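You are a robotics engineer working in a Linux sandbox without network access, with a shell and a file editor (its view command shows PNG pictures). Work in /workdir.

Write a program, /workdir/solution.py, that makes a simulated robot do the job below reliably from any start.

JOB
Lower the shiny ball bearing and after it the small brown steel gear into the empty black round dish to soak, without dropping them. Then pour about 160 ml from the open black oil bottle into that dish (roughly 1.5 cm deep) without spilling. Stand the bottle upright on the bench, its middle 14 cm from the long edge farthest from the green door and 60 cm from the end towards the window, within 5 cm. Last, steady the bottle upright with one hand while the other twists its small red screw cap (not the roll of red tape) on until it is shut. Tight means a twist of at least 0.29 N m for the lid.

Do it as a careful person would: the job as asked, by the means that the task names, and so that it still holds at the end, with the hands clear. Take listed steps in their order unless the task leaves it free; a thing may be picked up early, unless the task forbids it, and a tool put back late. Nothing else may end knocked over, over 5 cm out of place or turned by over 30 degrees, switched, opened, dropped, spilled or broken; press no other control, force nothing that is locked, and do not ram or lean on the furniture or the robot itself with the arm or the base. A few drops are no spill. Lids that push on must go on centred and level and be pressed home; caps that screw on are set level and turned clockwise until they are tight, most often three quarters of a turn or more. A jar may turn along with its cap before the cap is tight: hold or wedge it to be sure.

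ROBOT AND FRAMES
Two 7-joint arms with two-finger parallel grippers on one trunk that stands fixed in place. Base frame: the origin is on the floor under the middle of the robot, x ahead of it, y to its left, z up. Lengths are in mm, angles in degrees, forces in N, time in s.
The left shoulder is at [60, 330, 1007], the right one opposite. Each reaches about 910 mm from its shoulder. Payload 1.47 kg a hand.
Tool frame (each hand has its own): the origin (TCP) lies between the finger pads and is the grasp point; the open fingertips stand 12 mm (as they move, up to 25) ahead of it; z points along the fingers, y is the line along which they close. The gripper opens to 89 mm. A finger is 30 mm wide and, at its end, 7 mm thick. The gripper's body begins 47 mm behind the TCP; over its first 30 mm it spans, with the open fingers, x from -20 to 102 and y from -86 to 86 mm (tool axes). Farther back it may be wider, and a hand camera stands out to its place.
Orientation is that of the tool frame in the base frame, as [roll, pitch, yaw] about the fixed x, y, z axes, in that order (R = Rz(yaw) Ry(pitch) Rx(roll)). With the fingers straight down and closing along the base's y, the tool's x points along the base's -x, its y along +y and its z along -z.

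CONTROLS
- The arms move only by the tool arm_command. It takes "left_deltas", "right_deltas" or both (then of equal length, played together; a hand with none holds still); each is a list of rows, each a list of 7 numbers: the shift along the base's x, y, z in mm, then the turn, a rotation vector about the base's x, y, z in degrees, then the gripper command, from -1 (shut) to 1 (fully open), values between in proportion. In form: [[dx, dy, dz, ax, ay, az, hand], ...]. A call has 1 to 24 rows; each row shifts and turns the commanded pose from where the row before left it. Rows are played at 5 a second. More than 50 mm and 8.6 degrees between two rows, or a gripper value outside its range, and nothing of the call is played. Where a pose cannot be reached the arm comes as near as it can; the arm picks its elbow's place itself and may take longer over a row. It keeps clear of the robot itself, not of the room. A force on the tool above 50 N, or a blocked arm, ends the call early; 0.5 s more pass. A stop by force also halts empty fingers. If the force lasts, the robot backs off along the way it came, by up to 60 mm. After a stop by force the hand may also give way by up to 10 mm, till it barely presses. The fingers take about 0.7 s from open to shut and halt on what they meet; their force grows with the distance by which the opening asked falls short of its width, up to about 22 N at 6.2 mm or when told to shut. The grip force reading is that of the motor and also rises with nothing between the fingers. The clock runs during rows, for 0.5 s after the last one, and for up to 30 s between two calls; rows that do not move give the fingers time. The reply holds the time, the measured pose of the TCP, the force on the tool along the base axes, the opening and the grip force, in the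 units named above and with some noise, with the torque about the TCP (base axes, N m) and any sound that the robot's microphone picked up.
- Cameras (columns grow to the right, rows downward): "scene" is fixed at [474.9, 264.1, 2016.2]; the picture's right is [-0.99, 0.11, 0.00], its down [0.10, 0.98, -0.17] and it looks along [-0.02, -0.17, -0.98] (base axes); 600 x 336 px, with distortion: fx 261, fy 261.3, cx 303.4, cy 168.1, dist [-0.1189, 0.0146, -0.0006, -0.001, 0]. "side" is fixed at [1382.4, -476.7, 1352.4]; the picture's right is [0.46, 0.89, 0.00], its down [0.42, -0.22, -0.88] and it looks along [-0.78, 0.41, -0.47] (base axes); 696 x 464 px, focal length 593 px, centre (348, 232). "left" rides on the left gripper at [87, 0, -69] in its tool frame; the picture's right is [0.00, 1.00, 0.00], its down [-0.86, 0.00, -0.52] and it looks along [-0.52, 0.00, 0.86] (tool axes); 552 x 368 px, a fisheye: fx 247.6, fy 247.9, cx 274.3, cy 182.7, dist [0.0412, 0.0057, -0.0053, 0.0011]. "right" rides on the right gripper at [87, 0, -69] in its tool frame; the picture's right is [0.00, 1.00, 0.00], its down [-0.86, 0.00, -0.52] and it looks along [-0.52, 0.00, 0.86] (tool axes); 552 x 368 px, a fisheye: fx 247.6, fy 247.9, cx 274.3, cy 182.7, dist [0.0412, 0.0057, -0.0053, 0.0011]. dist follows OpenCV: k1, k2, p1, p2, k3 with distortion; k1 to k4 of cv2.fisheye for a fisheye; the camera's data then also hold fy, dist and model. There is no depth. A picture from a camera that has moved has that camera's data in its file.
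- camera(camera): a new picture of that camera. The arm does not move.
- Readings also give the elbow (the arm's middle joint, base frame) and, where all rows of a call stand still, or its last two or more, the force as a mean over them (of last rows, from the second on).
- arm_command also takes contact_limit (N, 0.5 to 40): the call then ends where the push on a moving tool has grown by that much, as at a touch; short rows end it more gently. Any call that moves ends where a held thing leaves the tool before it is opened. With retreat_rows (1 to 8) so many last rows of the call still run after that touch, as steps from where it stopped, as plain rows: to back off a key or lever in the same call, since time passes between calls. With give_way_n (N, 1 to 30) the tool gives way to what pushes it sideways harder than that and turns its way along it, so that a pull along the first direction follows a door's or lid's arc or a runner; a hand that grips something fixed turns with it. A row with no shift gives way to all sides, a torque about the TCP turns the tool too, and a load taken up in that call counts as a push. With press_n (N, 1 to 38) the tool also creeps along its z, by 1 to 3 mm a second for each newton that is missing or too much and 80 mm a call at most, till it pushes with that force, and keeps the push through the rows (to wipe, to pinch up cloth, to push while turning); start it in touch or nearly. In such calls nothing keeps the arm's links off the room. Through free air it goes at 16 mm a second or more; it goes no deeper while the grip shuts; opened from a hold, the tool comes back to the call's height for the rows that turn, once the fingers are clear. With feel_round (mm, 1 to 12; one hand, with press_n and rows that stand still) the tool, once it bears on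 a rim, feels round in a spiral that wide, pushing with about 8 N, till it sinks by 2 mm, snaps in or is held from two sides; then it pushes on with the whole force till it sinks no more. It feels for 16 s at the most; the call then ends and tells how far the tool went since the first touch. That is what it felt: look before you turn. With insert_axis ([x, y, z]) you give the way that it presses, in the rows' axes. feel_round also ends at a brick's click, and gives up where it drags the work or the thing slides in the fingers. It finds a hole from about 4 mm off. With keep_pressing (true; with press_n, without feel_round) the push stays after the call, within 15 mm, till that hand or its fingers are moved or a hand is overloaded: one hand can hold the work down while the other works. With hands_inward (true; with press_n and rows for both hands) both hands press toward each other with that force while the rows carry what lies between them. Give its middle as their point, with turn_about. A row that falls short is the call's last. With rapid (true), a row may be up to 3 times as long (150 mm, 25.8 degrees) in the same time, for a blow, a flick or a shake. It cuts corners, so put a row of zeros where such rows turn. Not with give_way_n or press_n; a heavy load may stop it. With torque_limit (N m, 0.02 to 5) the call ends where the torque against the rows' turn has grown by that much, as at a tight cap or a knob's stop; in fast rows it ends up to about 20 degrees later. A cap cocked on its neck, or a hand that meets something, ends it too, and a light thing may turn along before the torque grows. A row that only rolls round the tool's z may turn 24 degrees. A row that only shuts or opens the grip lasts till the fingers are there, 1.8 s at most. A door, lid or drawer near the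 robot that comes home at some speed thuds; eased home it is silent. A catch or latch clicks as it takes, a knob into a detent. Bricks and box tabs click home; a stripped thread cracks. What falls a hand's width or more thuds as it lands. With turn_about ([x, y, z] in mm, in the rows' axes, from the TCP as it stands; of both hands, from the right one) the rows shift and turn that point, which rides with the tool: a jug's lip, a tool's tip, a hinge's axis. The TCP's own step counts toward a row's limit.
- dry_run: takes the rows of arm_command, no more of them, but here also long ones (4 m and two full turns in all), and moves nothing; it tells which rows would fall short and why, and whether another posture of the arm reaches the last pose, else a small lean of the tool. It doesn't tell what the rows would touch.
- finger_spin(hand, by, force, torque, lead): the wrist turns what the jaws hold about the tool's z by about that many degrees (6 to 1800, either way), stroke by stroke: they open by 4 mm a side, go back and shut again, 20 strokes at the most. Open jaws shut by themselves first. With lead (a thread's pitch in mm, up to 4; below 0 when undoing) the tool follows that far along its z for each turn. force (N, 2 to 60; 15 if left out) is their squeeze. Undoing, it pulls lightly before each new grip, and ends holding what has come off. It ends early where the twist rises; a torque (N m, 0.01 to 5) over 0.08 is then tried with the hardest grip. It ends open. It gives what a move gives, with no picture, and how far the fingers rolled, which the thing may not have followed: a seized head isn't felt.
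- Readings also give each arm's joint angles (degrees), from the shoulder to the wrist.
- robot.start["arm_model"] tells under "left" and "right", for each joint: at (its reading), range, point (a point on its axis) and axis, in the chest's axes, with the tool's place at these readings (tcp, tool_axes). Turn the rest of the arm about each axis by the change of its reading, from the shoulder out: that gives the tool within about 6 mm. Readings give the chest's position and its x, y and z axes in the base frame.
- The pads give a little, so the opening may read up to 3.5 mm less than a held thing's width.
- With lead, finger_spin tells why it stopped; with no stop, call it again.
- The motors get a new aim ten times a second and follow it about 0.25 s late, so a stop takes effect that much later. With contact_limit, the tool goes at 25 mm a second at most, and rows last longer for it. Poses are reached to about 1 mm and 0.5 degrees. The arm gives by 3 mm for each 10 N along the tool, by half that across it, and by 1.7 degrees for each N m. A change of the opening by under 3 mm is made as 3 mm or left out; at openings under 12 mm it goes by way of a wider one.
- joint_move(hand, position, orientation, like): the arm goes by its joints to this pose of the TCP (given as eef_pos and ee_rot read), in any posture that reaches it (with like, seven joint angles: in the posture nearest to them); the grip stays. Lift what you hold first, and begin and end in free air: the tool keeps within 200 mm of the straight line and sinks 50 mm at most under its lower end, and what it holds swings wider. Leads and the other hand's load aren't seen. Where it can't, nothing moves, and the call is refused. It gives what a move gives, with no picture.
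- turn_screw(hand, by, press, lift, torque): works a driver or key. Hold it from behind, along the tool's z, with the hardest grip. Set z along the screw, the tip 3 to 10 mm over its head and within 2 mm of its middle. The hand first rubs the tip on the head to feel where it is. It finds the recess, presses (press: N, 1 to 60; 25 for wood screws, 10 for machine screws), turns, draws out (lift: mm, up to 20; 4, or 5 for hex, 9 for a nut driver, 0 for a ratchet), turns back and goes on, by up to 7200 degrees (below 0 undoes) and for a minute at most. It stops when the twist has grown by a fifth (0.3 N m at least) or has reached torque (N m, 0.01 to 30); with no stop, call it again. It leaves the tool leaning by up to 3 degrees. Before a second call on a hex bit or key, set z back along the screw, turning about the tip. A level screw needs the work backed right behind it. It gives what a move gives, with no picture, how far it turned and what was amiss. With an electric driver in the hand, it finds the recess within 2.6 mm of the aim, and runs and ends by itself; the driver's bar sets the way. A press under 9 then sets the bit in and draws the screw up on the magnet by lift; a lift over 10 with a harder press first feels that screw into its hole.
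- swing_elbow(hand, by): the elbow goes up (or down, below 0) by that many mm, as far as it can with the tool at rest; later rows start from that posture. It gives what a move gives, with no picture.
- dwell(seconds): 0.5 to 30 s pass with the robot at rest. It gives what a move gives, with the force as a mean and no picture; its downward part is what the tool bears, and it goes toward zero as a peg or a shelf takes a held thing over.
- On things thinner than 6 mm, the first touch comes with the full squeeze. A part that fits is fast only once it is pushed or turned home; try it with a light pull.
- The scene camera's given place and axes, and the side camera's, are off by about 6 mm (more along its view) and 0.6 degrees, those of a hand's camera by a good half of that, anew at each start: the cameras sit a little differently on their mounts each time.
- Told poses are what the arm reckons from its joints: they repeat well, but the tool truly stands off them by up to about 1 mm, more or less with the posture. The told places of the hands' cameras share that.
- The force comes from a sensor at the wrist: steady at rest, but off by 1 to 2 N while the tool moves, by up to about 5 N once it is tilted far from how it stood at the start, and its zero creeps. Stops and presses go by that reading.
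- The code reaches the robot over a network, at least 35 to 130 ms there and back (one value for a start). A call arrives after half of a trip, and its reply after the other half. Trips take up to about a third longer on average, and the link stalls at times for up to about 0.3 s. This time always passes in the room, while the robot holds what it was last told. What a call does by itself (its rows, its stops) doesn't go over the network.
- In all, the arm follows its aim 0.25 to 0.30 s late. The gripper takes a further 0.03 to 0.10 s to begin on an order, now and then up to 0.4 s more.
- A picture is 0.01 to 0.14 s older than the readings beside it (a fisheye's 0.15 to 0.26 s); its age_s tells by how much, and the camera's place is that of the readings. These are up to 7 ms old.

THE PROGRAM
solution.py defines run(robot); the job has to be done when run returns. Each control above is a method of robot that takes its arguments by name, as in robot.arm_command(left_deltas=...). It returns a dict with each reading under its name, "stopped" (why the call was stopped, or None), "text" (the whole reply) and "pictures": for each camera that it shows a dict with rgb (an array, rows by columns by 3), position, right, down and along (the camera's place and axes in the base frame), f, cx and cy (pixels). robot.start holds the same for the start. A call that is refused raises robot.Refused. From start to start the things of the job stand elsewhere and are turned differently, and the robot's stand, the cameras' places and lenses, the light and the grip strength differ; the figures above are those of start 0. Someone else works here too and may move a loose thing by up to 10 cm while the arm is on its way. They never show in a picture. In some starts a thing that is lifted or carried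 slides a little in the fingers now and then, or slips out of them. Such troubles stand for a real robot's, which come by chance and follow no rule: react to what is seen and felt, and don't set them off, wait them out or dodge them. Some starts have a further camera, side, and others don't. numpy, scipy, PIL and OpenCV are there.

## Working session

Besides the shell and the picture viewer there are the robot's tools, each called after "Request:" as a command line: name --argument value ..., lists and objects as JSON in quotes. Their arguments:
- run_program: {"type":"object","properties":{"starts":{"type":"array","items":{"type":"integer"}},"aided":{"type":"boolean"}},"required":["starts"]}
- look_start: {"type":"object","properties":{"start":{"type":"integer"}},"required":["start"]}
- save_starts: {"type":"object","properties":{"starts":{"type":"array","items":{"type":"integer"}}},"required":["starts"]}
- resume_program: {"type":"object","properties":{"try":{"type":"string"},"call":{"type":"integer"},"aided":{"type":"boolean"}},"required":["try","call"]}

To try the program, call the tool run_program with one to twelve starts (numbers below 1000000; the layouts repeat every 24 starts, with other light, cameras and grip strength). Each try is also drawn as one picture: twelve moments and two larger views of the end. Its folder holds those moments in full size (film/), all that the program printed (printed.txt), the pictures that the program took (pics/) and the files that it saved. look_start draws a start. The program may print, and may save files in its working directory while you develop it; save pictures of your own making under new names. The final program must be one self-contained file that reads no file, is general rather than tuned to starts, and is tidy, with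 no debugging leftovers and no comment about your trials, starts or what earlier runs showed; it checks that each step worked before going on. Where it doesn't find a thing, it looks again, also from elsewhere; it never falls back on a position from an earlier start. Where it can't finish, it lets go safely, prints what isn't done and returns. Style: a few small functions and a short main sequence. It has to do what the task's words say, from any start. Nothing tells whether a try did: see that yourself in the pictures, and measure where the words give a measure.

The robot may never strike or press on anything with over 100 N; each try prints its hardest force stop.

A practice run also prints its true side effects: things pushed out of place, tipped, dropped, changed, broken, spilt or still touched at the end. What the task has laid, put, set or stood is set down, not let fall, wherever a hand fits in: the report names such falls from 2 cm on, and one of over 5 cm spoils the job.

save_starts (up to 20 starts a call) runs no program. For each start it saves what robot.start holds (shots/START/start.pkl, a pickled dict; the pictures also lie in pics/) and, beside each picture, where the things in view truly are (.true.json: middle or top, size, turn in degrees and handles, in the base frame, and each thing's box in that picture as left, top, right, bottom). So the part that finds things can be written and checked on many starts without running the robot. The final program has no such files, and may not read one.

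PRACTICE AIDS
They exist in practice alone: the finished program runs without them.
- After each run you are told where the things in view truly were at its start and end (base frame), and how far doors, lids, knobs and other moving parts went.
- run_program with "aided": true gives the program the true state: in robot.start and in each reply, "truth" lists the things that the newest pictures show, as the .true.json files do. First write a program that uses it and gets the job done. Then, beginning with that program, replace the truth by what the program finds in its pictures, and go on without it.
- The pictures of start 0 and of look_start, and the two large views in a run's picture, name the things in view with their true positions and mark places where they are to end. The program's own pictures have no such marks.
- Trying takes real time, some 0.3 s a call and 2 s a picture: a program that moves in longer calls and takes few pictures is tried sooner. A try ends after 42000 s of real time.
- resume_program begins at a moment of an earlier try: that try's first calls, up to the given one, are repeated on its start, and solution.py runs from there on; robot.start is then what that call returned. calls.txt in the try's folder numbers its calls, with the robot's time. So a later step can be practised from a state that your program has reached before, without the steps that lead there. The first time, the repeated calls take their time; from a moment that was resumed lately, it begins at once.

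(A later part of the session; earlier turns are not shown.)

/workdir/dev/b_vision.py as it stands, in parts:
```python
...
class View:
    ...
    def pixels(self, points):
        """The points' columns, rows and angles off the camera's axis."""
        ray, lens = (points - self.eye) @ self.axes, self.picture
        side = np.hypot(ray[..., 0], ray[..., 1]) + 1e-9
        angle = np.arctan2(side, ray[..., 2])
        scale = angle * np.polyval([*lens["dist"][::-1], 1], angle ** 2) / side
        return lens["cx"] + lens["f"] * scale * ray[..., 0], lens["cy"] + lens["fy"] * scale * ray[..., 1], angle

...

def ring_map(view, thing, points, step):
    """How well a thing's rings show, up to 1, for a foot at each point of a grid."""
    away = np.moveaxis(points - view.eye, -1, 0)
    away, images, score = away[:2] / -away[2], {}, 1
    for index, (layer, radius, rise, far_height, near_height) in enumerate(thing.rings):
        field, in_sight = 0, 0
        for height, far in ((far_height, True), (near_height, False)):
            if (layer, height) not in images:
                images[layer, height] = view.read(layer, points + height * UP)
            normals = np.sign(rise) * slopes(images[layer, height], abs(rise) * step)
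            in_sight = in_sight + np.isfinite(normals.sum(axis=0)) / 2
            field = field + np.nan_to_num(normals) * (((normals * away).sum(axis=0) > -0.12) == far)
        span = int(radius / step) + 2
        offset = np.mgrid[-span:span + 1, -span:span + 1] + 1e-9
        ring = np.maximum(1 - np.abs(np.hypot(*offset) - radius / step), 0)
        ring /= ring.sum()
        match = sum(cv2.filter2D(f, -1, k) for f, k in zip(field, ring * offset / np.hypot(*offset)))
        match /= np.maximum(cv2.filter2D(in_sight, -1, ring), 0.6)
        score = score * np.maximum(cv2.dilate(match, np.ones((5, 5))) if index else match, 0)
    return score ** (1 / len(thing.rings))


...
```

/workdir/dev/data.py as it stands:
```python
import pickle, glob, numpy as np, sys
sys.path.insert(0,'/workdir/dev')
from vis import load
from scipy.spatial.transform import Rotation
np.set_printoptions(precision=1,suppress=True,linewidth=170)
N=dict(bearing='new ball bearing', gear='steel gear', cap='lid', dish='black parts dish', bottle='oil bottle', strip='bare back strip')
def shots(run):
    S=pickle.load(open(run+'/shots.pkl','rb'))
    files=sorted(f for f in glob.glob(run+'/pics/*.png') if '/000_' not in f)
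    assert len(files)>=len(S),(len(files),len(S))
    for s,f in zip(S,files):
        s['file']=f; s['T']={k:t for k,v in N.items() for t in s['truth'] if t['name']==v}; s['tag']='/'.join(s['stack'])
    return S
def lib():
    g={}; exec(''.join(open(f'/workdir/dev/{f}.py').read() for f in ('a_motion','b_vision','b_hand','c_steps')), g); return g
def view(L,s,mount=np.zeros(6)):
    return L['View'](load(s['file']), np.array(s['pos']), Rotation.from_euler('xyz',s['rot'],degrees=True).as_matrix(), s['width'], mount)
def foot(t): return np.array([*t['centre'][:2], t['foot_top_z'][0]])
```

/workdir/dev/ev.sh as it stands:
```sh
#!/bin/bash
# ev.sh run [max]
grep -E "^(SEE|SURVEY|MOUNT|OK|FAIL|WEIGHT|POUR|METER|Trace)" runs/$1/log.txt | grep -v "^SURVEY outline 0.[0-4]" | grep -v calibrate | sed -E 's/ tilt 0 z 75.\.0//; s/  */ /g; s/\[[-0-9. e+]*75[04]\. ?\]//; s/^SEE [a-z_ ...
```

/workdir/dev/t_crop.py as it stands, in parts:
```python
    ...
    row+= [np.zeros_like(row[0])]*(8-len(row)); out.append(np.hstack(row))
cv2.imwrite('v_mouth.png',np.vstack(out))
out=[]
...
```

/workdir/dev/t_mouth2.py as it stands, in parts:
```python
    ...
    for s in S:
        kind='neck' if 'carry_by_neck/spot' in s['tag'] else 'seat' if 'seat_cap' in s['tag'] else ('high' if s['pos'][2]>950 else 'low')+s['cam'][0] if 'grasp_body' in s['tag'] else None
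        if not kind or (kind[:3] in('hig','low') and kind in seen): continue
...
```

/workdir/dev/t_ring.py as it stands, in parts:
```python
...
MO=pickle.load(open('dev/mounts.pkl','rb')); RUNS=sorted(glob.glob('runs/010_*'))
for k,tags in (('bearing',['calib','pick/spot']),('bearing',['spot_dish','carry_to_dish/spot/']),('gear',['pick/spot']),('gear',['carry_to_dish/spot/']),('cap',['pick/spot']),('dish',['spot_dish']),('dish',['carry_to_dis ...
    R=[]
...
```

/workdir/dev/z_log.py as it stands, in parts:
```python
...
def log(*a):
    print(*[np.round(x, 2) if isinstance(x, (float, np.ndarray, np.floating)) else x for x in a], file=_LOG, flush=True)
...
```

```bash
cd /workdir; for s in 102 104; do echo == $s; grep -B9 FAIL runs/015_start$s/log.txt | sed -E 's/ q [-0-9 ]*//; s/take_bottle\///; s/shift_bottle\///; s/  */ /g' | grep -E "^(SEE|MOUNT|FAIL|SURVEY)|stopped" | cut -c1-200; grep -E "^SEE.*calibrate|MOUNT" runs/015_start$s/log.txt | sed -E 's/^SEE [a-z_/]* bottle ([0-9.]+).*err (\[.*\]).*/\1 \2/; s/  */ /g' | tr '\n' ' '; echo; done; echo == 1; dev/ev.sh 015_start1 20 330; grep -h "pour/tilt_bottle" runs/015_start97/log.txt runs/015_start1/log.txt | sed -E 's/.* p /p /' | cut -c1-130 | head -16; python3 dev/t_cap2.py 015
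```

```text
== 102
SEE carry_by_neck/calibrate bottle 0.8 [610.43 235.2 750. ] moved 5.09 err [ 4.4 -3.8] tyaw -94.0 tilt 0 z 750.0
SEE carry_by_neck/calibrate bottle 0.73 [605.74 243.67 750. ] moved 9.69 err [-0.3 4.7] tyaw -94.0 tilt 0 z 750.0
SEE carry_by_neck/calibrate bottle 0.68 [607.92 244.69 750. ] moved 2.41 err [1.9 5.7] tyaw -94.0 tilt 0 z 750.0
SEE carry_by_neck/calibrate bottle 0.81 [607.98 244.82 750. ] moved 0.14 err [2. 5.8] tyaw -94.0 tilt 0 z 750.0
MOUNT None
FAIL carry_by_neck
0.71 [4.4 1.3] 0.8 [ 4.4 -3.8] 0.73 [-0.3 4.7] 0.68 [1.9 5.7] 0.81 [2. 5.8] MOUNT None 0.73 [4.9 1.2] 0.8 [ 4.6 -4. ] 0.74 [ 4.1 -3.7] 0.8 [1.8 5.5] 0.79 [1.9 5.8] MOUNT [-4.61 2.28 -1.37 -0.06 -0.18 -0.01] 
== 104
SURVEY bench [ 450. -654. 750.] 0.0
SURVEY outline 0.62 [491.5 25.5 750. ] 80.5 err [1.5 1.5] tyaw -96.0 tilt 0 z 750.0
SURVEY outline 0.63 [492. 25.5 750. ] 80.0 err [2. 1.5] tyaw -96.0 tilt 0 z 750.0
SURVEY outline 0.54 [494.5 29.5 750. ] 77.0 err [4.5 5.5] tyaw -96.0 tilt 0 z 750.0
SURVEY dish 0.73 [ 793. -176.3 750. ] err [ 1. -3.3] tyaw -15.0 tilt 0 z 750.0
SURVEY cap 0.83 [ 550.12 -200.35 750. ] err [ 0.1 -0.3] tyaw 90.0 tilt 0 z 750.0
SEE carry_by_neck/calibrate bottle 0.56 None moved None 
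FAIL carry_by_neck
SEE shift_bottle/carry_by_neck/calibrate bottle 0.56 None moved None  0.6 [-3.8 -3.1] 0.67 [-4.4 1.2] 0.77 [-3.4 2.1] 0.77 [-0.5 -4.8] 0.83 [ 0.2 -3.4] MOUNT [-0.91 -3.04 5.31 0.29 0.03 0.06] 
== 1
SV bench  0.0 | SV outline 0.59  -72.0 err [4.5 3.5] tyaw -68.0 | SV outline 0.58  -72.5 err [ 3.5 -5.5] tyaw -68.0 | SV dish 0.71  err [ 2.5 -0.9] tyaw 12.0 | SV cap 0.82  err [1.1 3.2] tyaw 90.0 | SV bearing 0.94  err [-1. 1.3] tyaw 108.0 | SV gear 0.9  err [-2.8 1.1] tyaw -146.0 | MOUNT [ 0.14 1.84 0.82 -0.05 -0.02 -0.02] | S
SEE spot_dish dish 0.75  moved 87.03 err [-1.3 0.4] tyaw 12.0 | SEE spot_dish dish 0.83  moved 0.77 err [-0.6 0.2] tyaw 12.0 | OK put | 
SEE spot_dish dish 0.82  moved 0.22 err [-0.4 0.2] tyaw 12.0 | SEE carry_to_dish bearing 0.99  moved 1.0 err [-1.1 -0.1] tyaw 105.0 | OK carry_to_dish | 
SEE pick gear 0.94  moved 3.11 err [0.2 0.2] tyaw -146.0 | OK pick | 
SEE spot_dish dish 0.83  moved 0.3 err [-0.7 0.1] tyaw 12.0 | SEE carry_to_dish bearing 0.99  moved 0.85 err [-1.3 -0.3] tyaw 105.0 | OK put | 
SEE spot_dish dish 0.82  moved 0.05 err [-0.6 0.2] tyaw 12.0 | SEE carry_to_dish gear 0.86  moved 2.01 err [-1.6 -0.1] tyaw -143.0 | OK carry_to_dish | 
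SV bench  0.0 | SV outline 0.59  -71.0 err [4. 3.5] tyaw -68.0 | SV outline 0.62  -71.5 err [ 3. -6.5] tyaw -68.0 | SV dish 0.67  err [ 0.7 -0.8] tyaw 12.0 | SV cap 0.82  err [1.1 1.7] tyaw 90.0 | MOUNT [-3.21 3.33 1.65 -0.25 -0.17 -0.21] | SEE carry_by_neck bottle 0.97  moved 5.69 err [0.5 0.1] tyaw -68.0 | SEE carry_by_neck bo
SEE grasp_body bottle 0.97  moved 1.92 err [-1.4 -0.5] tyaw -139.0 | SEE outline 0.51  43.05 err [-1.4 -0.5] tyaw -139.0 | OK grasp_body | 
WEIGHT 2.88 | SEE watch_dish dish 0.77  moved 1.45 err [ 0.8 -2.3] tyaw 12.0 | POUR 97.14 | WEIGHT 1.79 | SEE watch_dish dish 0.64  moved 1.83 err [ 2.6 -2.2] tyaw 12.0 | POUR 100.81 | WEIGHT 1.18 | SEE carry_by_neck bottle 0.85  moved 7.78 err [ 0.3 -0.7] tyaw -137.0 | SEE carry_by_neck bottle 0.87  moved 2.45 err [-0.5 0.4] ty
SEE grasp_body bottle 0.95  moved 0.79 err [-1.1 0.8] tyaw 147.0 | SEE outline 0.71  -33.55 err [-1.1 0.8] tyaw 147.0 | OK grasp_body | 
SEE pick cap 0.98  moved 2.75 err [-0.8 -0.2] tyaw 90.0 | OK pick | 
SEE seat_cap bottle 0.9  moved 1.07 err [-0.5 -0. ] tyaw 147.0 | SEE seat_cap bottle 0.89  moved 0.79 err [-1.3 -0.3] tyaw 147.0 | OK seat_cap | 
OK twist_cap | 

p 793.9 -394.7 921.8 F 0.5 0.5 -2.8 M 0.08 0.05 -0.03 w 56.0 q 19 53 -51 92 -53 -44 21
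p 793.6 -407.1 870.6 F -0.2 0.0 -2.2 M 0.1 0.11 0.03 w 56.0 q 39 73 -71 101 -27 -37 -7
p 793.2 -404.3 866.6 F -0.1 0.2 -2.5 M 0.04 0.08 -0.01 w 56.0 q 43 77 -74 102 -24 -35 -9
p 793.6 -399.4 871.1 F 0.0 -0.2 -2.0 M 0.0 0.01 0.02 w 56.0 q 46 81 -78 103 -22 -33 -12
p 793.8 -398.7 872.0 F -0.2 -0.1 -1.2 M 0.03 0.06 0.01 w 56.0 q 47 82 -78 103 -22 -32 -12
p 795.0 -315.5 920.9 F -0.2 0.2 -1.4 M 0.05 -0.1 0.01 w 56.0 q 4 56 -28 86 -47 -59 47
p 870.6 -313.0 919.9 F 0.9 -0.4 -2.4 M 0.11 0.18 0.08 w 56.0 q -12 54 7 72 -68 -13 2
p 873.5 -326.1 869.4 F 0.6 -0.3 -2.1 M 0.07 0.22 0.07 w 56.0 q 31 73 -61 76 -38 -23 -1
p 871.7 -323.9 867.7 F 0.7 -0.5 -2.2 M 0.05 0.18 0.08 w 56.0 q 35 76 -68 77 -35 -22 -3
p 871.8 -321.0 869.7 F 0.7 -0.3 -1.9 M 0.03 0.15 0.06 w 56.0 q 36 78 -69 78 -35 -21 -4
p 865.8 -235.3 920.4 F 0.6 -0.2 -1.2 M -0.02 0.13 0.1 w 56.0 q -34 78 57 74 -62 -12 -5
p 872.0 -315.3 922.2 F 0.8 -0.5 -1.0 M 0.08 0.2 0.12 w 56.0 q -24 58 29 68 -92 -3 11
p 874.9 -325.4 870.0 F 0.5 -0.3 -1.0 M 0.07 0.16 0.07 w 56.0 q -14 57 20 68 -128 17 24
p 875.6 -321.3 866.0 F 0.7 -0.4 -1.4 M 0.04 0.13 0.06 w 56.0 q -12 56 19 70 -130 23 21
p 875.1 -316.9 871.5 F 0.6 -0.4 -0.7 M 0.03 0.15 0.06 w 56.0 q -9 55 17 71 -129 27 16
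p 867.7 -234.9 921.0 F 0.7 -0.5 -0.5 M 0.0 0.12 0.15 w 56.0 q -34 79 57 71 -68 -12 1
t1 capseen [-0.8 -0.1] picktrack [ 0.1 -0.6 -0.2] inhand [ 0.4 -0.4] mouth [-0.5  0.8] track [ 0.5 -0.4] end-cmd [ 0.5 -0.4] regrip [ 1.  -0.3]
10 capseen [-0.8  1. ] picktrack [ 1.  -0.2  0.2] inhand [-1.1 -0.8] mouth [0.4 1.7] track [ 0.3 -0.1] end-cmd [ 0.3 -0.1] regrip [-0.3  0.2]
25 capseen [ 0.8 -0.1] picktrack [ 0.3 -0.3  0.1] inhand [-1.5 -0.1] mouth [ 0.1 -1.4] track [-0.  -0.6] end-cmd [2.2 2.4] regrip [1.7 2. ]
```

View /workdir/runs/015_start1/film.png

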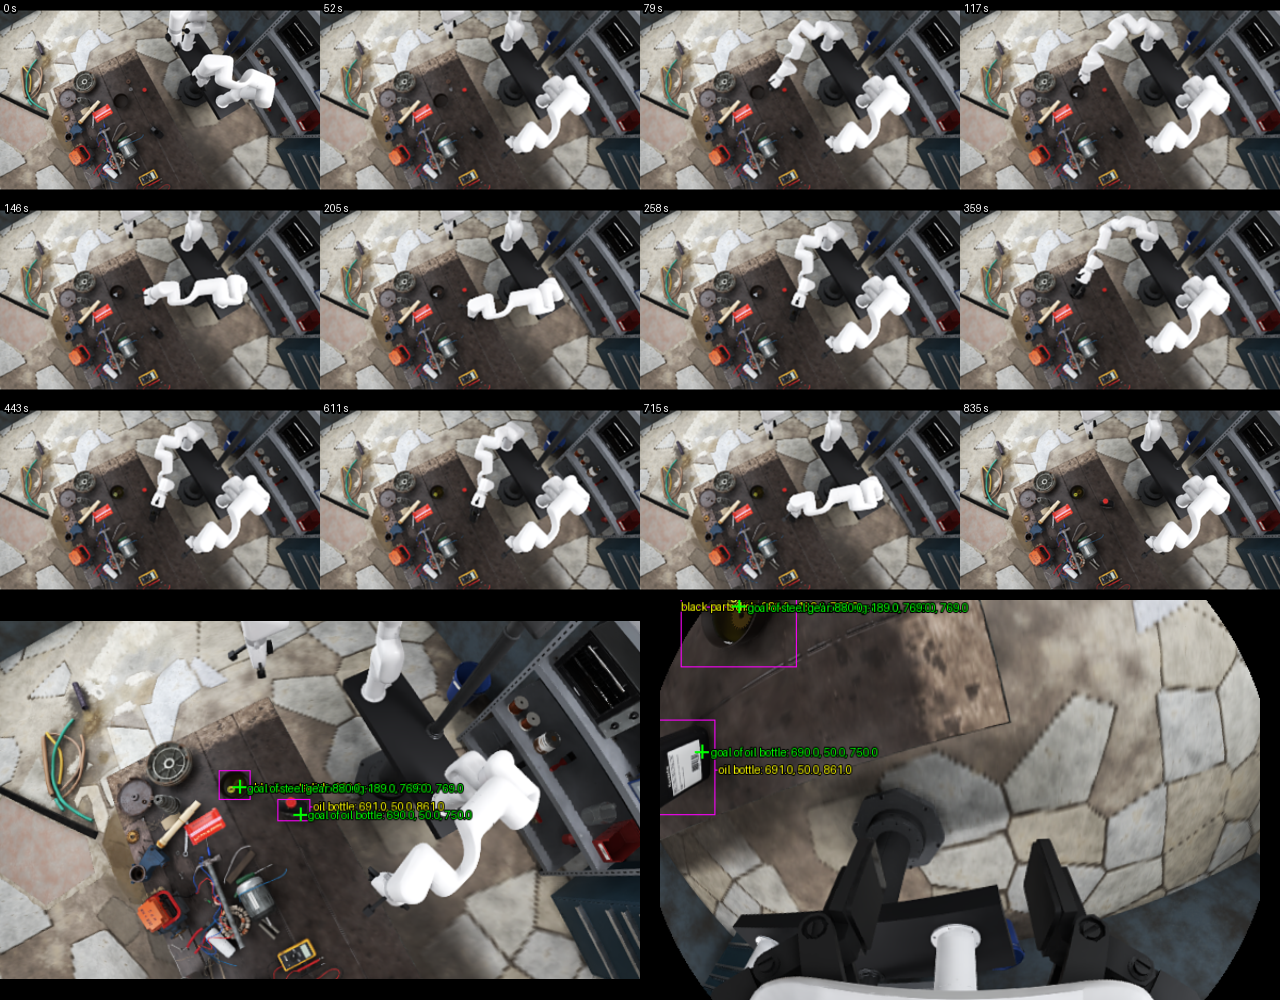

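```bash
cd /workdir; cat > dev/t_mouth3.py <<'EOF'
import sys; sys.path.insert(0,'dev')
from data import *
import cv2
L=lib(); D=[]
for run in sorted(glob.glob('runs/01[45]_*')):
    S=shots(run); m={h:[s['mount'] for s in S if s['cam']==h][-1] for h in ('left','right')}; prev=None
    for s in S:
        t=s['tag']; kind='cal%d'%sum(1 for d in D if d[3]==run and d[0][:3]=='cal') if 'carry_by_neck/calibrate' in t else 'neck' if 'carry_by_neck/spot' in t else 'seat' if 'seat_cap' in t else 'high' if 'grasp_body/spot' in t else None
        if kind and m[s['cam']] is not None and 'bottle' in s['T']:
            V=view(L,s,m[s['cam']]); V.rgb=np.log(cv2.GaussianBlur(V.picture['rgb'].astype(np.float32),(0,0),0.7)+4); D.append((kind,V,foot(s['T']['bottle']),run,s['file']))
def ev(name,layer,rise,r=16.2):
    T=L['Thing']('b',57,223,('x',r,rise,211,211)); R={}; A=[]
    for k,V,f,run,_ in D:
        V.layers['x']=np.float32(layer(V.rgb)); P=L['grid'](f-82,f+82,1.,750); m=L['ring_map'](V,T,P,1.); g=L['gap'](P,f)
        sc,q=L['peak'](m*(g<45),P,4); k='cal0' if k=='cal0' else 'cal' if k[:3]=='cal' else k
        R.setdefault(k,[]).append((sc,(m*(g>6)*(g<45)).max(),L['gap'](q,f))); A.append(sc-(m*(g>6)*(g<45)).max())
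    print(name,rise,r,*[f"{k}:{np.min(v,0)[0]:.2f}/{np.mean(v,0)[0]:.2f} f{np.max(v,0)[1]:.2f} e{np.mean(v,0)[2]:.1f}/{np.max(v,0)[2]:.1f}" for k,v in sorted(R.items())]); return A
print(len(D))
A=ev('light',lambda a:a.mean(2),.06); ev('light',lambda a:a.mean(2),.03)
ev('blue',lambda a:a[...,2],.06)
for k in (1,2,3):
    for rise in (.06,.04): ev('unyellow%d'%k,lambda a:a[...,2]-k*np.maximum(a[...,1]-a[...,2]-np.median(a[...,1]-a[...,2])-.05,0),rise)
out=[]
for i in np.argsort(A)[:16]:
    k,V,f,run,fn=D[i]; u,v,_=V.pixels(f+[0,0,211]); c=cv2.getRectSubPix(cv2.imread(fn),(80,80),(float(u),float(v))); c=cv2.resize(np.uint8(255*(c/255.)**0.55),None,fx=2.4,fy=2.4,interpolation=cv2.INTER_CUBIC)
    cv2.putText(c,f'{run[-3:]} {k}',(2,12),0,.45,(255,255,0)); out.append(c)
cv2.imwrite('v_mouth.png',np.vstack([np.hstack(out[:8]),np.hstack(out[8:])]))
EOF
python3 dev/t_mouth3.py
```

```text
250
light 0.06 16.2 cal:0.60/0.81 f0.73 e0.8/9.5 cal0:0.58/0.74 f0.56 e1.0/2.2 high:0.86/0.94 f0.77 e1.6/3.3 neck:0.66/0.92 f0.75 e1.1/2.9 seat:0.79/0.86 f0.63 e1.2/2.5
light 0.03 16.2 cal:0.69/0.85 f0.82 e1.5/11.0 cal0:0.65/0.83 f0.70 e1.2/2.6 high:0.92/0.97 f0.88 e1.6/3.4 neck:0.71/0.95 f0.86 e1.3/9.7 seat:0.82/0.89 f0.77 e1.2/2.4
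blue 0.06 16.2 cal:0.63/0.85 f0.70 e0.8/1.8 cal0:0.60/0.79 f0.54 e0.9/2.0 high:0.81/0.93 f0.75 e1.6/3.3 neck:0.76/0.93 f0.74 e1.1/2.9 seat:0.86/0.90 f0.67 e1.2/2.5
unyellow1 0.06 16.2 cal:0.65/0.89 f0.68 e0.8/1.9 cal0:0.61/0.82 f0.51 e0.9/1.8 high:0.79/0.93 f0.75 e1.6/3.3 neck:0.76/0.94 f0.74 e1.1/2.9 seat:0.91/0.93 f0.67 e1.2/2.5
unyellow1 0.04 16.2 cal:0.72/0.92 f0.76 e0.8/2.0 cal0:0.66/0.88 f0.59 e0.9/1.9 high:0.82/0.95 f0.82 e1.6/3.3 neck:0.82/0.96 f0.82 e1.1/2.9 seat:0.94/0.96 f0.76 e1.2/2.5
unyellow2 0.06 16.2 cal:0.67/0.91 f0.69 e0.8/2.0 cal0:0.63/0.85 f0.52 e0.9/1.7 high:0.75/0.92 f0.75 e1.6/3.3 neck:0.76/0.94 f0.74 e1.1/2.9 seat:0.93/0.94 f0.68 e1.2/2.5
unyellow2 0.04 16.2 cal:0.73/0.94 f0.77 e0.8/2.0 cal0:0.68/0.90 f0.58 e0.9/1.8 high:0.78/0.94 f0.82 e1.6/3.3 neck:0.82/0.96 f0.82 e1.1/2.9 seat:0.95/0.96 f0.76 e1.2/2.4
unyellow3 0.06 16.2 cal:0.68/0.92 f0.70 e0.8/2.0 cal0:0.65/0.86 f0.53 e0.9/1.6 high:0.72/0.92 f0.75 e1.6/3.3 neck:0.76/0.95 f0.74 e1.1/2.9 seat:0.93/0.95 f0.68 e1.2/2.5
unyellow3 0.04 16.2 cal:0.73/0.94 f0.78 e0.8/2.0 cal0:0.70/0.91 f0.59 e0.9/1.7 high:0.74/0.94 f0.82 e1.6/3.3 neck:0.82/0.96 f0.82 e1.1/2.9 seat:0.96/0.97 f0.77 e1.2/2.4
```

View /workdir/v_mouth.png

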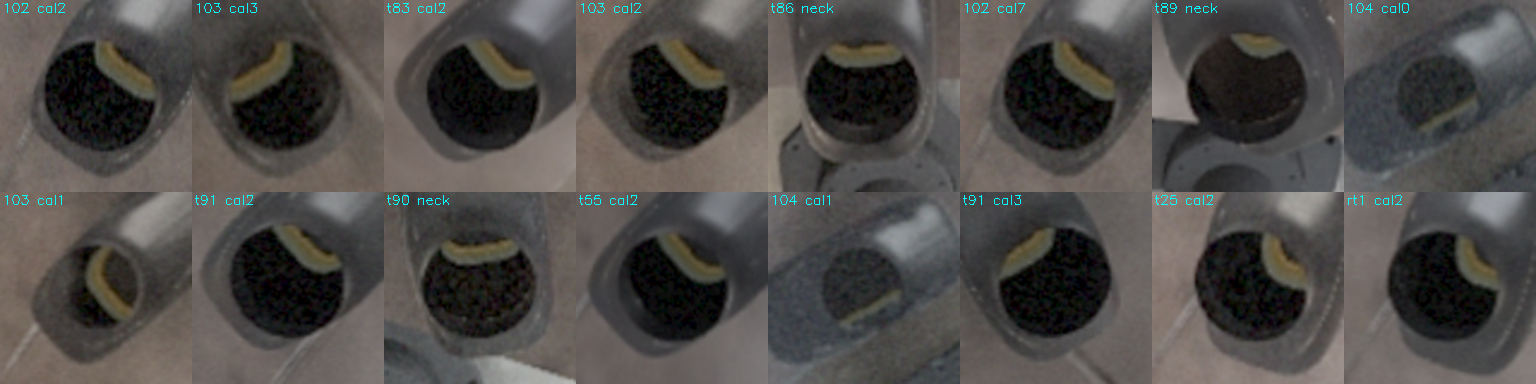

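```bash
cd /workdir; cat dev/a_motion.py; cat dev/ed.py; cat dev/build.sh
```

```text
"""Soak a bearing and a gear in oil, then stand the oil bottle in its place and cap it.

Things are found with the hands' cameras by their round edges and outlines; the oil is metered by
its weight. Lengths are in mm, angles in degrees, forces in N. A thing's place is the middle of
its foot.
"""
import cv2
import numpy as np
from scipy.optimize import least_squares
from scipy.spatial.transform import Rotation

BENCH = 750.0                   # height of the bench top
HIGH = 1030.0                   # a hand this high passes over everything on the bench
ROOM = 135.0                    # what a hand working near the bench keeps from the bottle
DISH_REACH = 858.0              # the right hand can work in the dish this far from its shoulder
OPEN = 88.8
GOAL = (140.0, 600.0)           # the bottle's place, from the near edge and from the window end
OIL = 1.48                      # weight of 160 ml
LIFTS = 6                       # in one weighing
TIGHT = 0.4                     # twist on the cap in N m
CAP_LEAN = 20
X, Y, UP = np.eye(3)

# Level cuts through the bottle: height, half length, half width, squareness.
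BOTTLE_CUTS = ((0, 57, 28, 4.5), (150, 57.5, 28.5, 4.5), (170, 45, 26, 4.5), (185, 32, 21, 4),
               (203, 16.5, 16.5, 2), (223, 16.5, 16.5, 2))
# The weight that the bottle is left with when it has run out at a tilt.
DRAINED = ((0.80, 110), (0.86, 107), (0.98, 103), (1.12, 100), (1.41, 97), (1.9, 94), (3.6, 88))


class Trouble(Exception):
    """A step that cannot be finished."""


class Thing:
    """A thing of the job: its size, its looks and where it was last seen.

    A ring is a round edge: the picture's layer that shows it, its radius, the least rise of the
    layer across it going outward, and its heights on the side far from and near to the camera.
    """

    def __init__(self, name, width, height, *rings):
        self.name, self.width, self.height, self.rings = name, width, height, rings
        self.at, self.yaw = None, 0.0


# ---------------------------------------------------------------- geometry

def turn(axis, angle):
    return Rotation.from_rotvec(np.radians(angle) * axis).as_matrix()


def toward(heading):
    return turn(UP, heading) @ X


def quarter(angle):
    """The same line as the angle, between -90 and 90."""
    return (angle + 90) % 180 - 90


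def gap(a, b):
    """Distance seen from above."""
    return np.linalg.norm((a - b)[..., :2], axis=-1)


def level(point, z):
    return np.array([point[0], point[1], z])


def grid(low, high, step, z=BENCH):
    """Level points, x along the first axis and y along the second."""
    x, y = np.meshgrid(np.arange(low[0], high[0], step), np.arange(low[1], high[1], step), indexing="ij")
    return np.dstack([x, y, np.full(x.shape, z)])


def tool(heading, lean, roll=0.0):
    """Fingers down, leaning out toward the heading, with the camera on the far side."""
    return turn(UP, heading) @ turn(Y, -lean) @ turn(X, 180) @ turn(UP, roll)


def pinch(thing, foot, heading, lean):
    """The pose that holds a round thing with the fingers' lowest corner just above its foot."""
    rot, tilt = tool(heading, lean), np.radians(max(lean, 1))
    ahead = np.clip(0.4 * thing.height / np.tan(2 * tilt), 0, 15 - thing.height / 2 * np.sin(tilt))
    tip = np.interp(thing.width, [32, 42], [24.8, 23.7])
    return foot + 1.5 * UP - ahead * toward(heading) - tip * rot[:, 2] + 15 * rot[:, 0], rot


def section(height, half_length, half_width, squareness):
    rim = np.array([toward(heading) for heading in range(0, 360, 10)])
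    rim /= np.linalg.norm(rim, ord=squareness, axis=1, keepdims=True)
    return rim * (half_length, half_width, 0) + height * UP


BOTTLE = np.array([section(*cut) for cut in BOTTLE_CUTS])       # upright, its long side along x
def sub(p, old, new):
    p={'a':'dev/a_motion.py','v':'dev/b_vision.py','h':'dev/b_hand.py','c':'dev/c_steps.py'}.get(p,p)
    s=open(p).read(); assert s.count(old)==1,(p,old,s.count(old)); open(p,'w').write(s.replace(old,new))
def between(p, first, last, new):
    p={'a':'dev/a_motion.py','v':'dev/b_vision.py','h':'dev/b_hand.py','c':'dev/c_steps.py'}.get(p,p)
    s=open(p).read(); a=s.index(first); b=s.index(last,a); open(p,'w').write(s[:a]+new+s[b:])
#!/bin/bash
cd /workdir; cat dev/a_motion.py dev/b_vision.py dev/b_hand.py dev/c_steps.py "$@" > solution.py; python3 -m py_compile solution.py; rm -rf __pycache__
```

```bash
cd /workdir; cat dev/b_vision.py
```

```text
# ---------------------------------------------------------------- seeing

class View:
    """A picture of a hand's fisheye camera, to be read at points in the room."""

    def __init__(self, picture, pos, rot, opening, mount):
        rgb = np.log(cv2.GaussianBlur(picture["rgb"].astype(np.float32), (0, 0), 0.7) + 4)
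        self.layers = {"light": rgb.mean(axis=2), "red": rgb[..., 0] - rgb[..., 1:].mean(axis=2)}
        self.picture, self.pos, self.rot, self.opening = picture, pos, rot, opening
        self.mount_on(mount)

    def mount_on(self, mount):
        """Corrects the camera's told place and axes by a shift and a turn in the tool's frame."""
        told = np.array([self.picture[axis] for axis in ("right", "down", "along")], float).T
        self.eye = self.picture["position"] + self.rot @ mount[:3]
        self.axes = Rotation.from_rotvec(self.rot @ mount[3:], degrees=True).as_matrix() @ told

    def pixels(self, points):
        """The points' columns, rows and angles off the camera's axis."""
        ray, lens = (points - self.eye) @ self.axes, self.picture
        side = np.hypot(ray[..., 0], ray[..., 1]) + 1e-9
        angle = np.arctan2(side, ray[..., 2])
        scale = angle * np.polyval([*lens["dist"][::-1], 1], angle ** 2) / side
        return lens["cx"] + lens["f"] * scale * ray[..., 0], lens["cy"] + lens["fy"] * scale * ray[..., 1], angle

    def hidden(self, points):
        """Which points lie behind the hand's own fingers or body."""
        eye, ray = (self.eye - self.pos) @ self.rot, (points - self.eye) @ self.rot
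        hidden = np.zeros(points.shape[:-1], bool)
        for x in (17, 6, -5, -16):
            _, y, z = np.moveaxis(eye + ray * ((x - eye[0]) / np.minimum(ray[..., :1], -1e-3)), -1, 0)
            out = np.abs(y) - self.opening / 2
            hidden |= (z < 26) & (out < np.clip(16 - 0.6 * z, 12, 42)) & ((out > -3) | (z < -38))
        return hidden

    def read(self, layer, points):
        """The layer's values at a grid of points; NaN where they are not in sight."""
        u, v, angle = np.float32(self.pixels(points))
        values = cv2.remap(self.layers[layer], u, v, cv2.INTER_LINEAR, borderValue=np.nan)
        return np.where((angle < 1) & ~self.hidden(points), values, np.float32("nan"))


def slopes(image, faint, blur=1.0):
    """Directions in which an image rises: unit vectors that fade out where the rise is faint."""
    slope = np.array(np.gradient(cv2.GaussianBlur(image, (int(4 * blur) + 1,) * 2, blur)))
    size = np.hypot(*slope)
    return slope * size / (size ** 2 + faint ** 2)


def peak(scores, points, spread):
    """A map's best score and the middle of the peak that has it."""
    top = np.unravel_index(scores.argmax(), scores.shape)
    weight = np.maximum(scores - 0.7 * scores[top], 0) * (gap(points, points[top]) < spread) + 1e-15
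    return scores[top], np.tensordot(weight, points, 2) / weight.sum()


def ring_map(view, thing, points, step):
    """How well a thing's rings show, up to 1, for a foot at each point of a grid."""
    away = np.moveaxis(points - view.eye, -1, 0)
    away, images, score = away[:2] / -away[2], {}, 1
    for index, (layer, radius, rise, far_height, near_height) in enumerate(thing.rings):
        field, in_sight = 0, 0
        for height, far in ((far_height, True), (near_height, False)):
            if (layer, height) not in images:
                images[layer, height] = view.read(layer, points + height * UP)
            normals = np.sign(rise) * slopes(images[layer, height], abs(rise) * step)
            in_sight = in_sight + np.isfinite(normals.sum(axis=0)) / 2
            field = field + np.nan_to_num(normals) * (((normals * away).sum(axis=0) > -0.12) == far)
        span = int(radius / step) + 2
        offset = np.mgrid[-span:span + 1, -span:span + 1] + 1e-9
        ring = np.maximum(1 - np.abs(np.hypot(*offset) - radius / step), 0)
        ring /= ring.sum()
        match = sum(cv2.filter2D(f, -1, k) for f, k in zip(field, ring * offset / np.hypot(*offset)))
        match /= np.maximum(cv2.filter2D(in_sight, -1, ring), 0.6)
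        score = score * np.maximum(cv2.dilate(match, np.ones((5, 5))) if index else match, 0)
    return score ** (1 / len(thing.rings))


def find_near(view, thing, near, reach):
    """The place of a round thing within reach of a point, if one view shows it clearly."""
    step, margin = (1.0 if thing.width < 60 else 2.0), reach + thing.width / 2 + 8
    points = grid(near - margin, near + margin, step, near[2])
    score, place = peak(ring_map(view, thing, points, step) * (gap(points, near) < reach), points, 4 * step)
    return place if score > 0.58 else None


def find_round(views, thing, low, high, allowed):
    """The allowed place of a round thing on which three views agree, if there is one."""
    step = 1.25 if thing.width < 60 else 2.0
    points, slack = grid(low, high, step), np.ones((2 * int(7 / step) + 1,) * 2)
    maps = np.sort([cv2.dilate(ring_map(view, thing, points, step), slack) for view in views], axis=0)
    score, place = peak(maps[-3:].mean(axis=0) * allowed(points), points, 14)
    return place if score > 0.48 else None


def fit_mount(views, thing, places):
    """The camera's shift and turn that make all sightings of a thing agree, if any do."""
    top = thing.rings[0][3] * UP
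    marks = np.ravel([view.pixels(place + top)[:2] for view, place in zip(views, places)])

    def misses(guess):
        for view in views:
            view.mount_on(guess[:6])
        pixels = np.ravel([view.pixels(level(guess[6:], BENCH) + top)[:2] for view in views])
        return np.r_[(pixels - marks) / 0.4, guess[:3] / 4, guess[3:6] / 0.35]

    fit = least_squares(misses, np.r_[np.zeros(6), places[0][:2]])
    return fit.x[:6] if np.abs(fit.fun).max() < 4 else None


def outline_reader(view, near):
    """A function that tells for a pose (x, y, yaw) how dark on light each bit of the bottle's outline is."""
    middle = level(near, BENCH + 150)
    distance = np.linalg.norm(middle - view.eye)
    axes = Rotation.align_vectors([middle - view.eye], [UP])[0].as_matrix()
    rise = slopes(view.read("light", grid((-190, -190), (190, 190), 1, 0) @ axes.T + middle), 0.02, 1.5)

    def read(pose):
        rays = (level(pose, BENCH) + BOTTLE @ turn(UP, pose[2]).T - view.eye) @ axes
        marks = np.int32(16 * (190 + distance * rays[..., 1::-1] / rays[..., 2:]))
        shape = np.zeros(rise.shape[1:], np.uint8)
        for pair in zip(marks, marks[1:]):
            cv2.fillConvexPoly(shape, cv2.convexHull(np.vstack(pair)), 1, shift=4)
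        outline = cv2.findContours(shape, cv2.RETR_EXTERNAL, cv2.CHAIN_APPROX_NONE)[0][0][:, 0]
        along = np.roll(outline, -3, axis=0) - np.roll(outline, 3, axis=0)
        down, across = rise[:, outline[:, 1], outline[:, 0]]
        return (down * along[:, 0] - across * along[:, 1]) / (np.hypot(*along.T) + 1e-9)

    return read


def fit_bottle(views, near, yaws, slack):
    """The score, place and yaw of the bottle's best outline within some slack of a point."""
    readers = [outline_reader(view, near) for view in views]

    def score(pose):
        match = np.concatenate([read(pose) for read in readers])
        return np.nansum(match) / max(np.isfinite(match).sum(), 300)

    shifts = range(-slack, slack + 1, 5)
    best = max(([near[0] + x, near[1] + y, yaw] for x in shifts for y in shifts for yaw in yaws), key=score)
    nudges = (np.array(list(np.ndindex(3, 3, 5))) - (1, 1, 2)) * (slack / 15, slack / 15, 1)
    for step in (3.0, 2.0, 1.0, 0.5):
        best = max(best + nudges * step, key=score)
    return score(best), level(best, BENCH), quarter(best[2])


def find_bottle(views, low, high, allowed):
    """The bottle's place and yaw: the best outline at the points over which all views show dark."""
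    points, shades, fits = grid(low, high, 5), [], []
    for view in views:
        bench = np.nanmedian(view.read("light", points))
        shades += [np.tanh((bench - view.read("light", points + h * UP)) / 0.5) for h in (110, 150, 180, 210)]
    dark = np.nansum(shades, axis=0) / (np.isfinite(shades).sum(axis=0) + 4)
    dark = cv2.GaussianBlur(dark, (0, 0), 2) * allowed(points)
    for _ in range(3):
        near = peak(dark, points, 5)[1]
        fits.append(fit_bottle(views, near, range(0, 180, 15), 15))
        dark[gap(points, near) < 22] = 0
    score, place, yaw = max(fits, key=lambda fit: fit[0])
    return (place, yaw) if score > 0.37 else (None, 0.0)


def edge_profiles(views, points, contrast):
    """For each view and each row of a grid, how much of the row is a sharp step from light to dark."""
    images = np.array([view.read("light", points) for view in views])
    step = np.minimum(*[np.roll(images, d, axis=1) - np.roll(images, -d, axis=1) for d in (1, 4)])
    return np.nansum(np.clip(3 * step / contrast - 1, 0, 1), axis=2)[:, 4:-4] / points.shape[1]


def outermost_edge(views, points, contrast):
    """The first row of a grid in which the light floor gives way to the bench."""
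    strength = cv2.dilate(edge_profiles(views, points, contrast), np.ones((1, 5))).sum(axis=0)
    rows = np.flatnonzero(strength > 1.1)
    return 4 + int(rows[rows < rows[0] + 9].mean()) if len(rows) else None


def find_bench(views):
    """The corner between the bench's near edge and its window end, and the bench's axes."""
    along = grid((300, -450), (750, 550), 3)
    axes = max((turn(UP, angle) for angle in range(-15, 16)),
               key=lambda axes: edge_profiles(views, along @ axes.T, 0.4).max(axis=1).sum())
    if row := outermost_edge(views, along @ axes.T, 0.4):
        across = grid((along[row, 0, 0], -900), (along[row, 0, 0] + 400, -300), 3).swapaxes(0, 1)
        if row := outermost_edge(views, across @ axes.T, 0.15):
            return axes @ across[row, 0], axes
    return None
```

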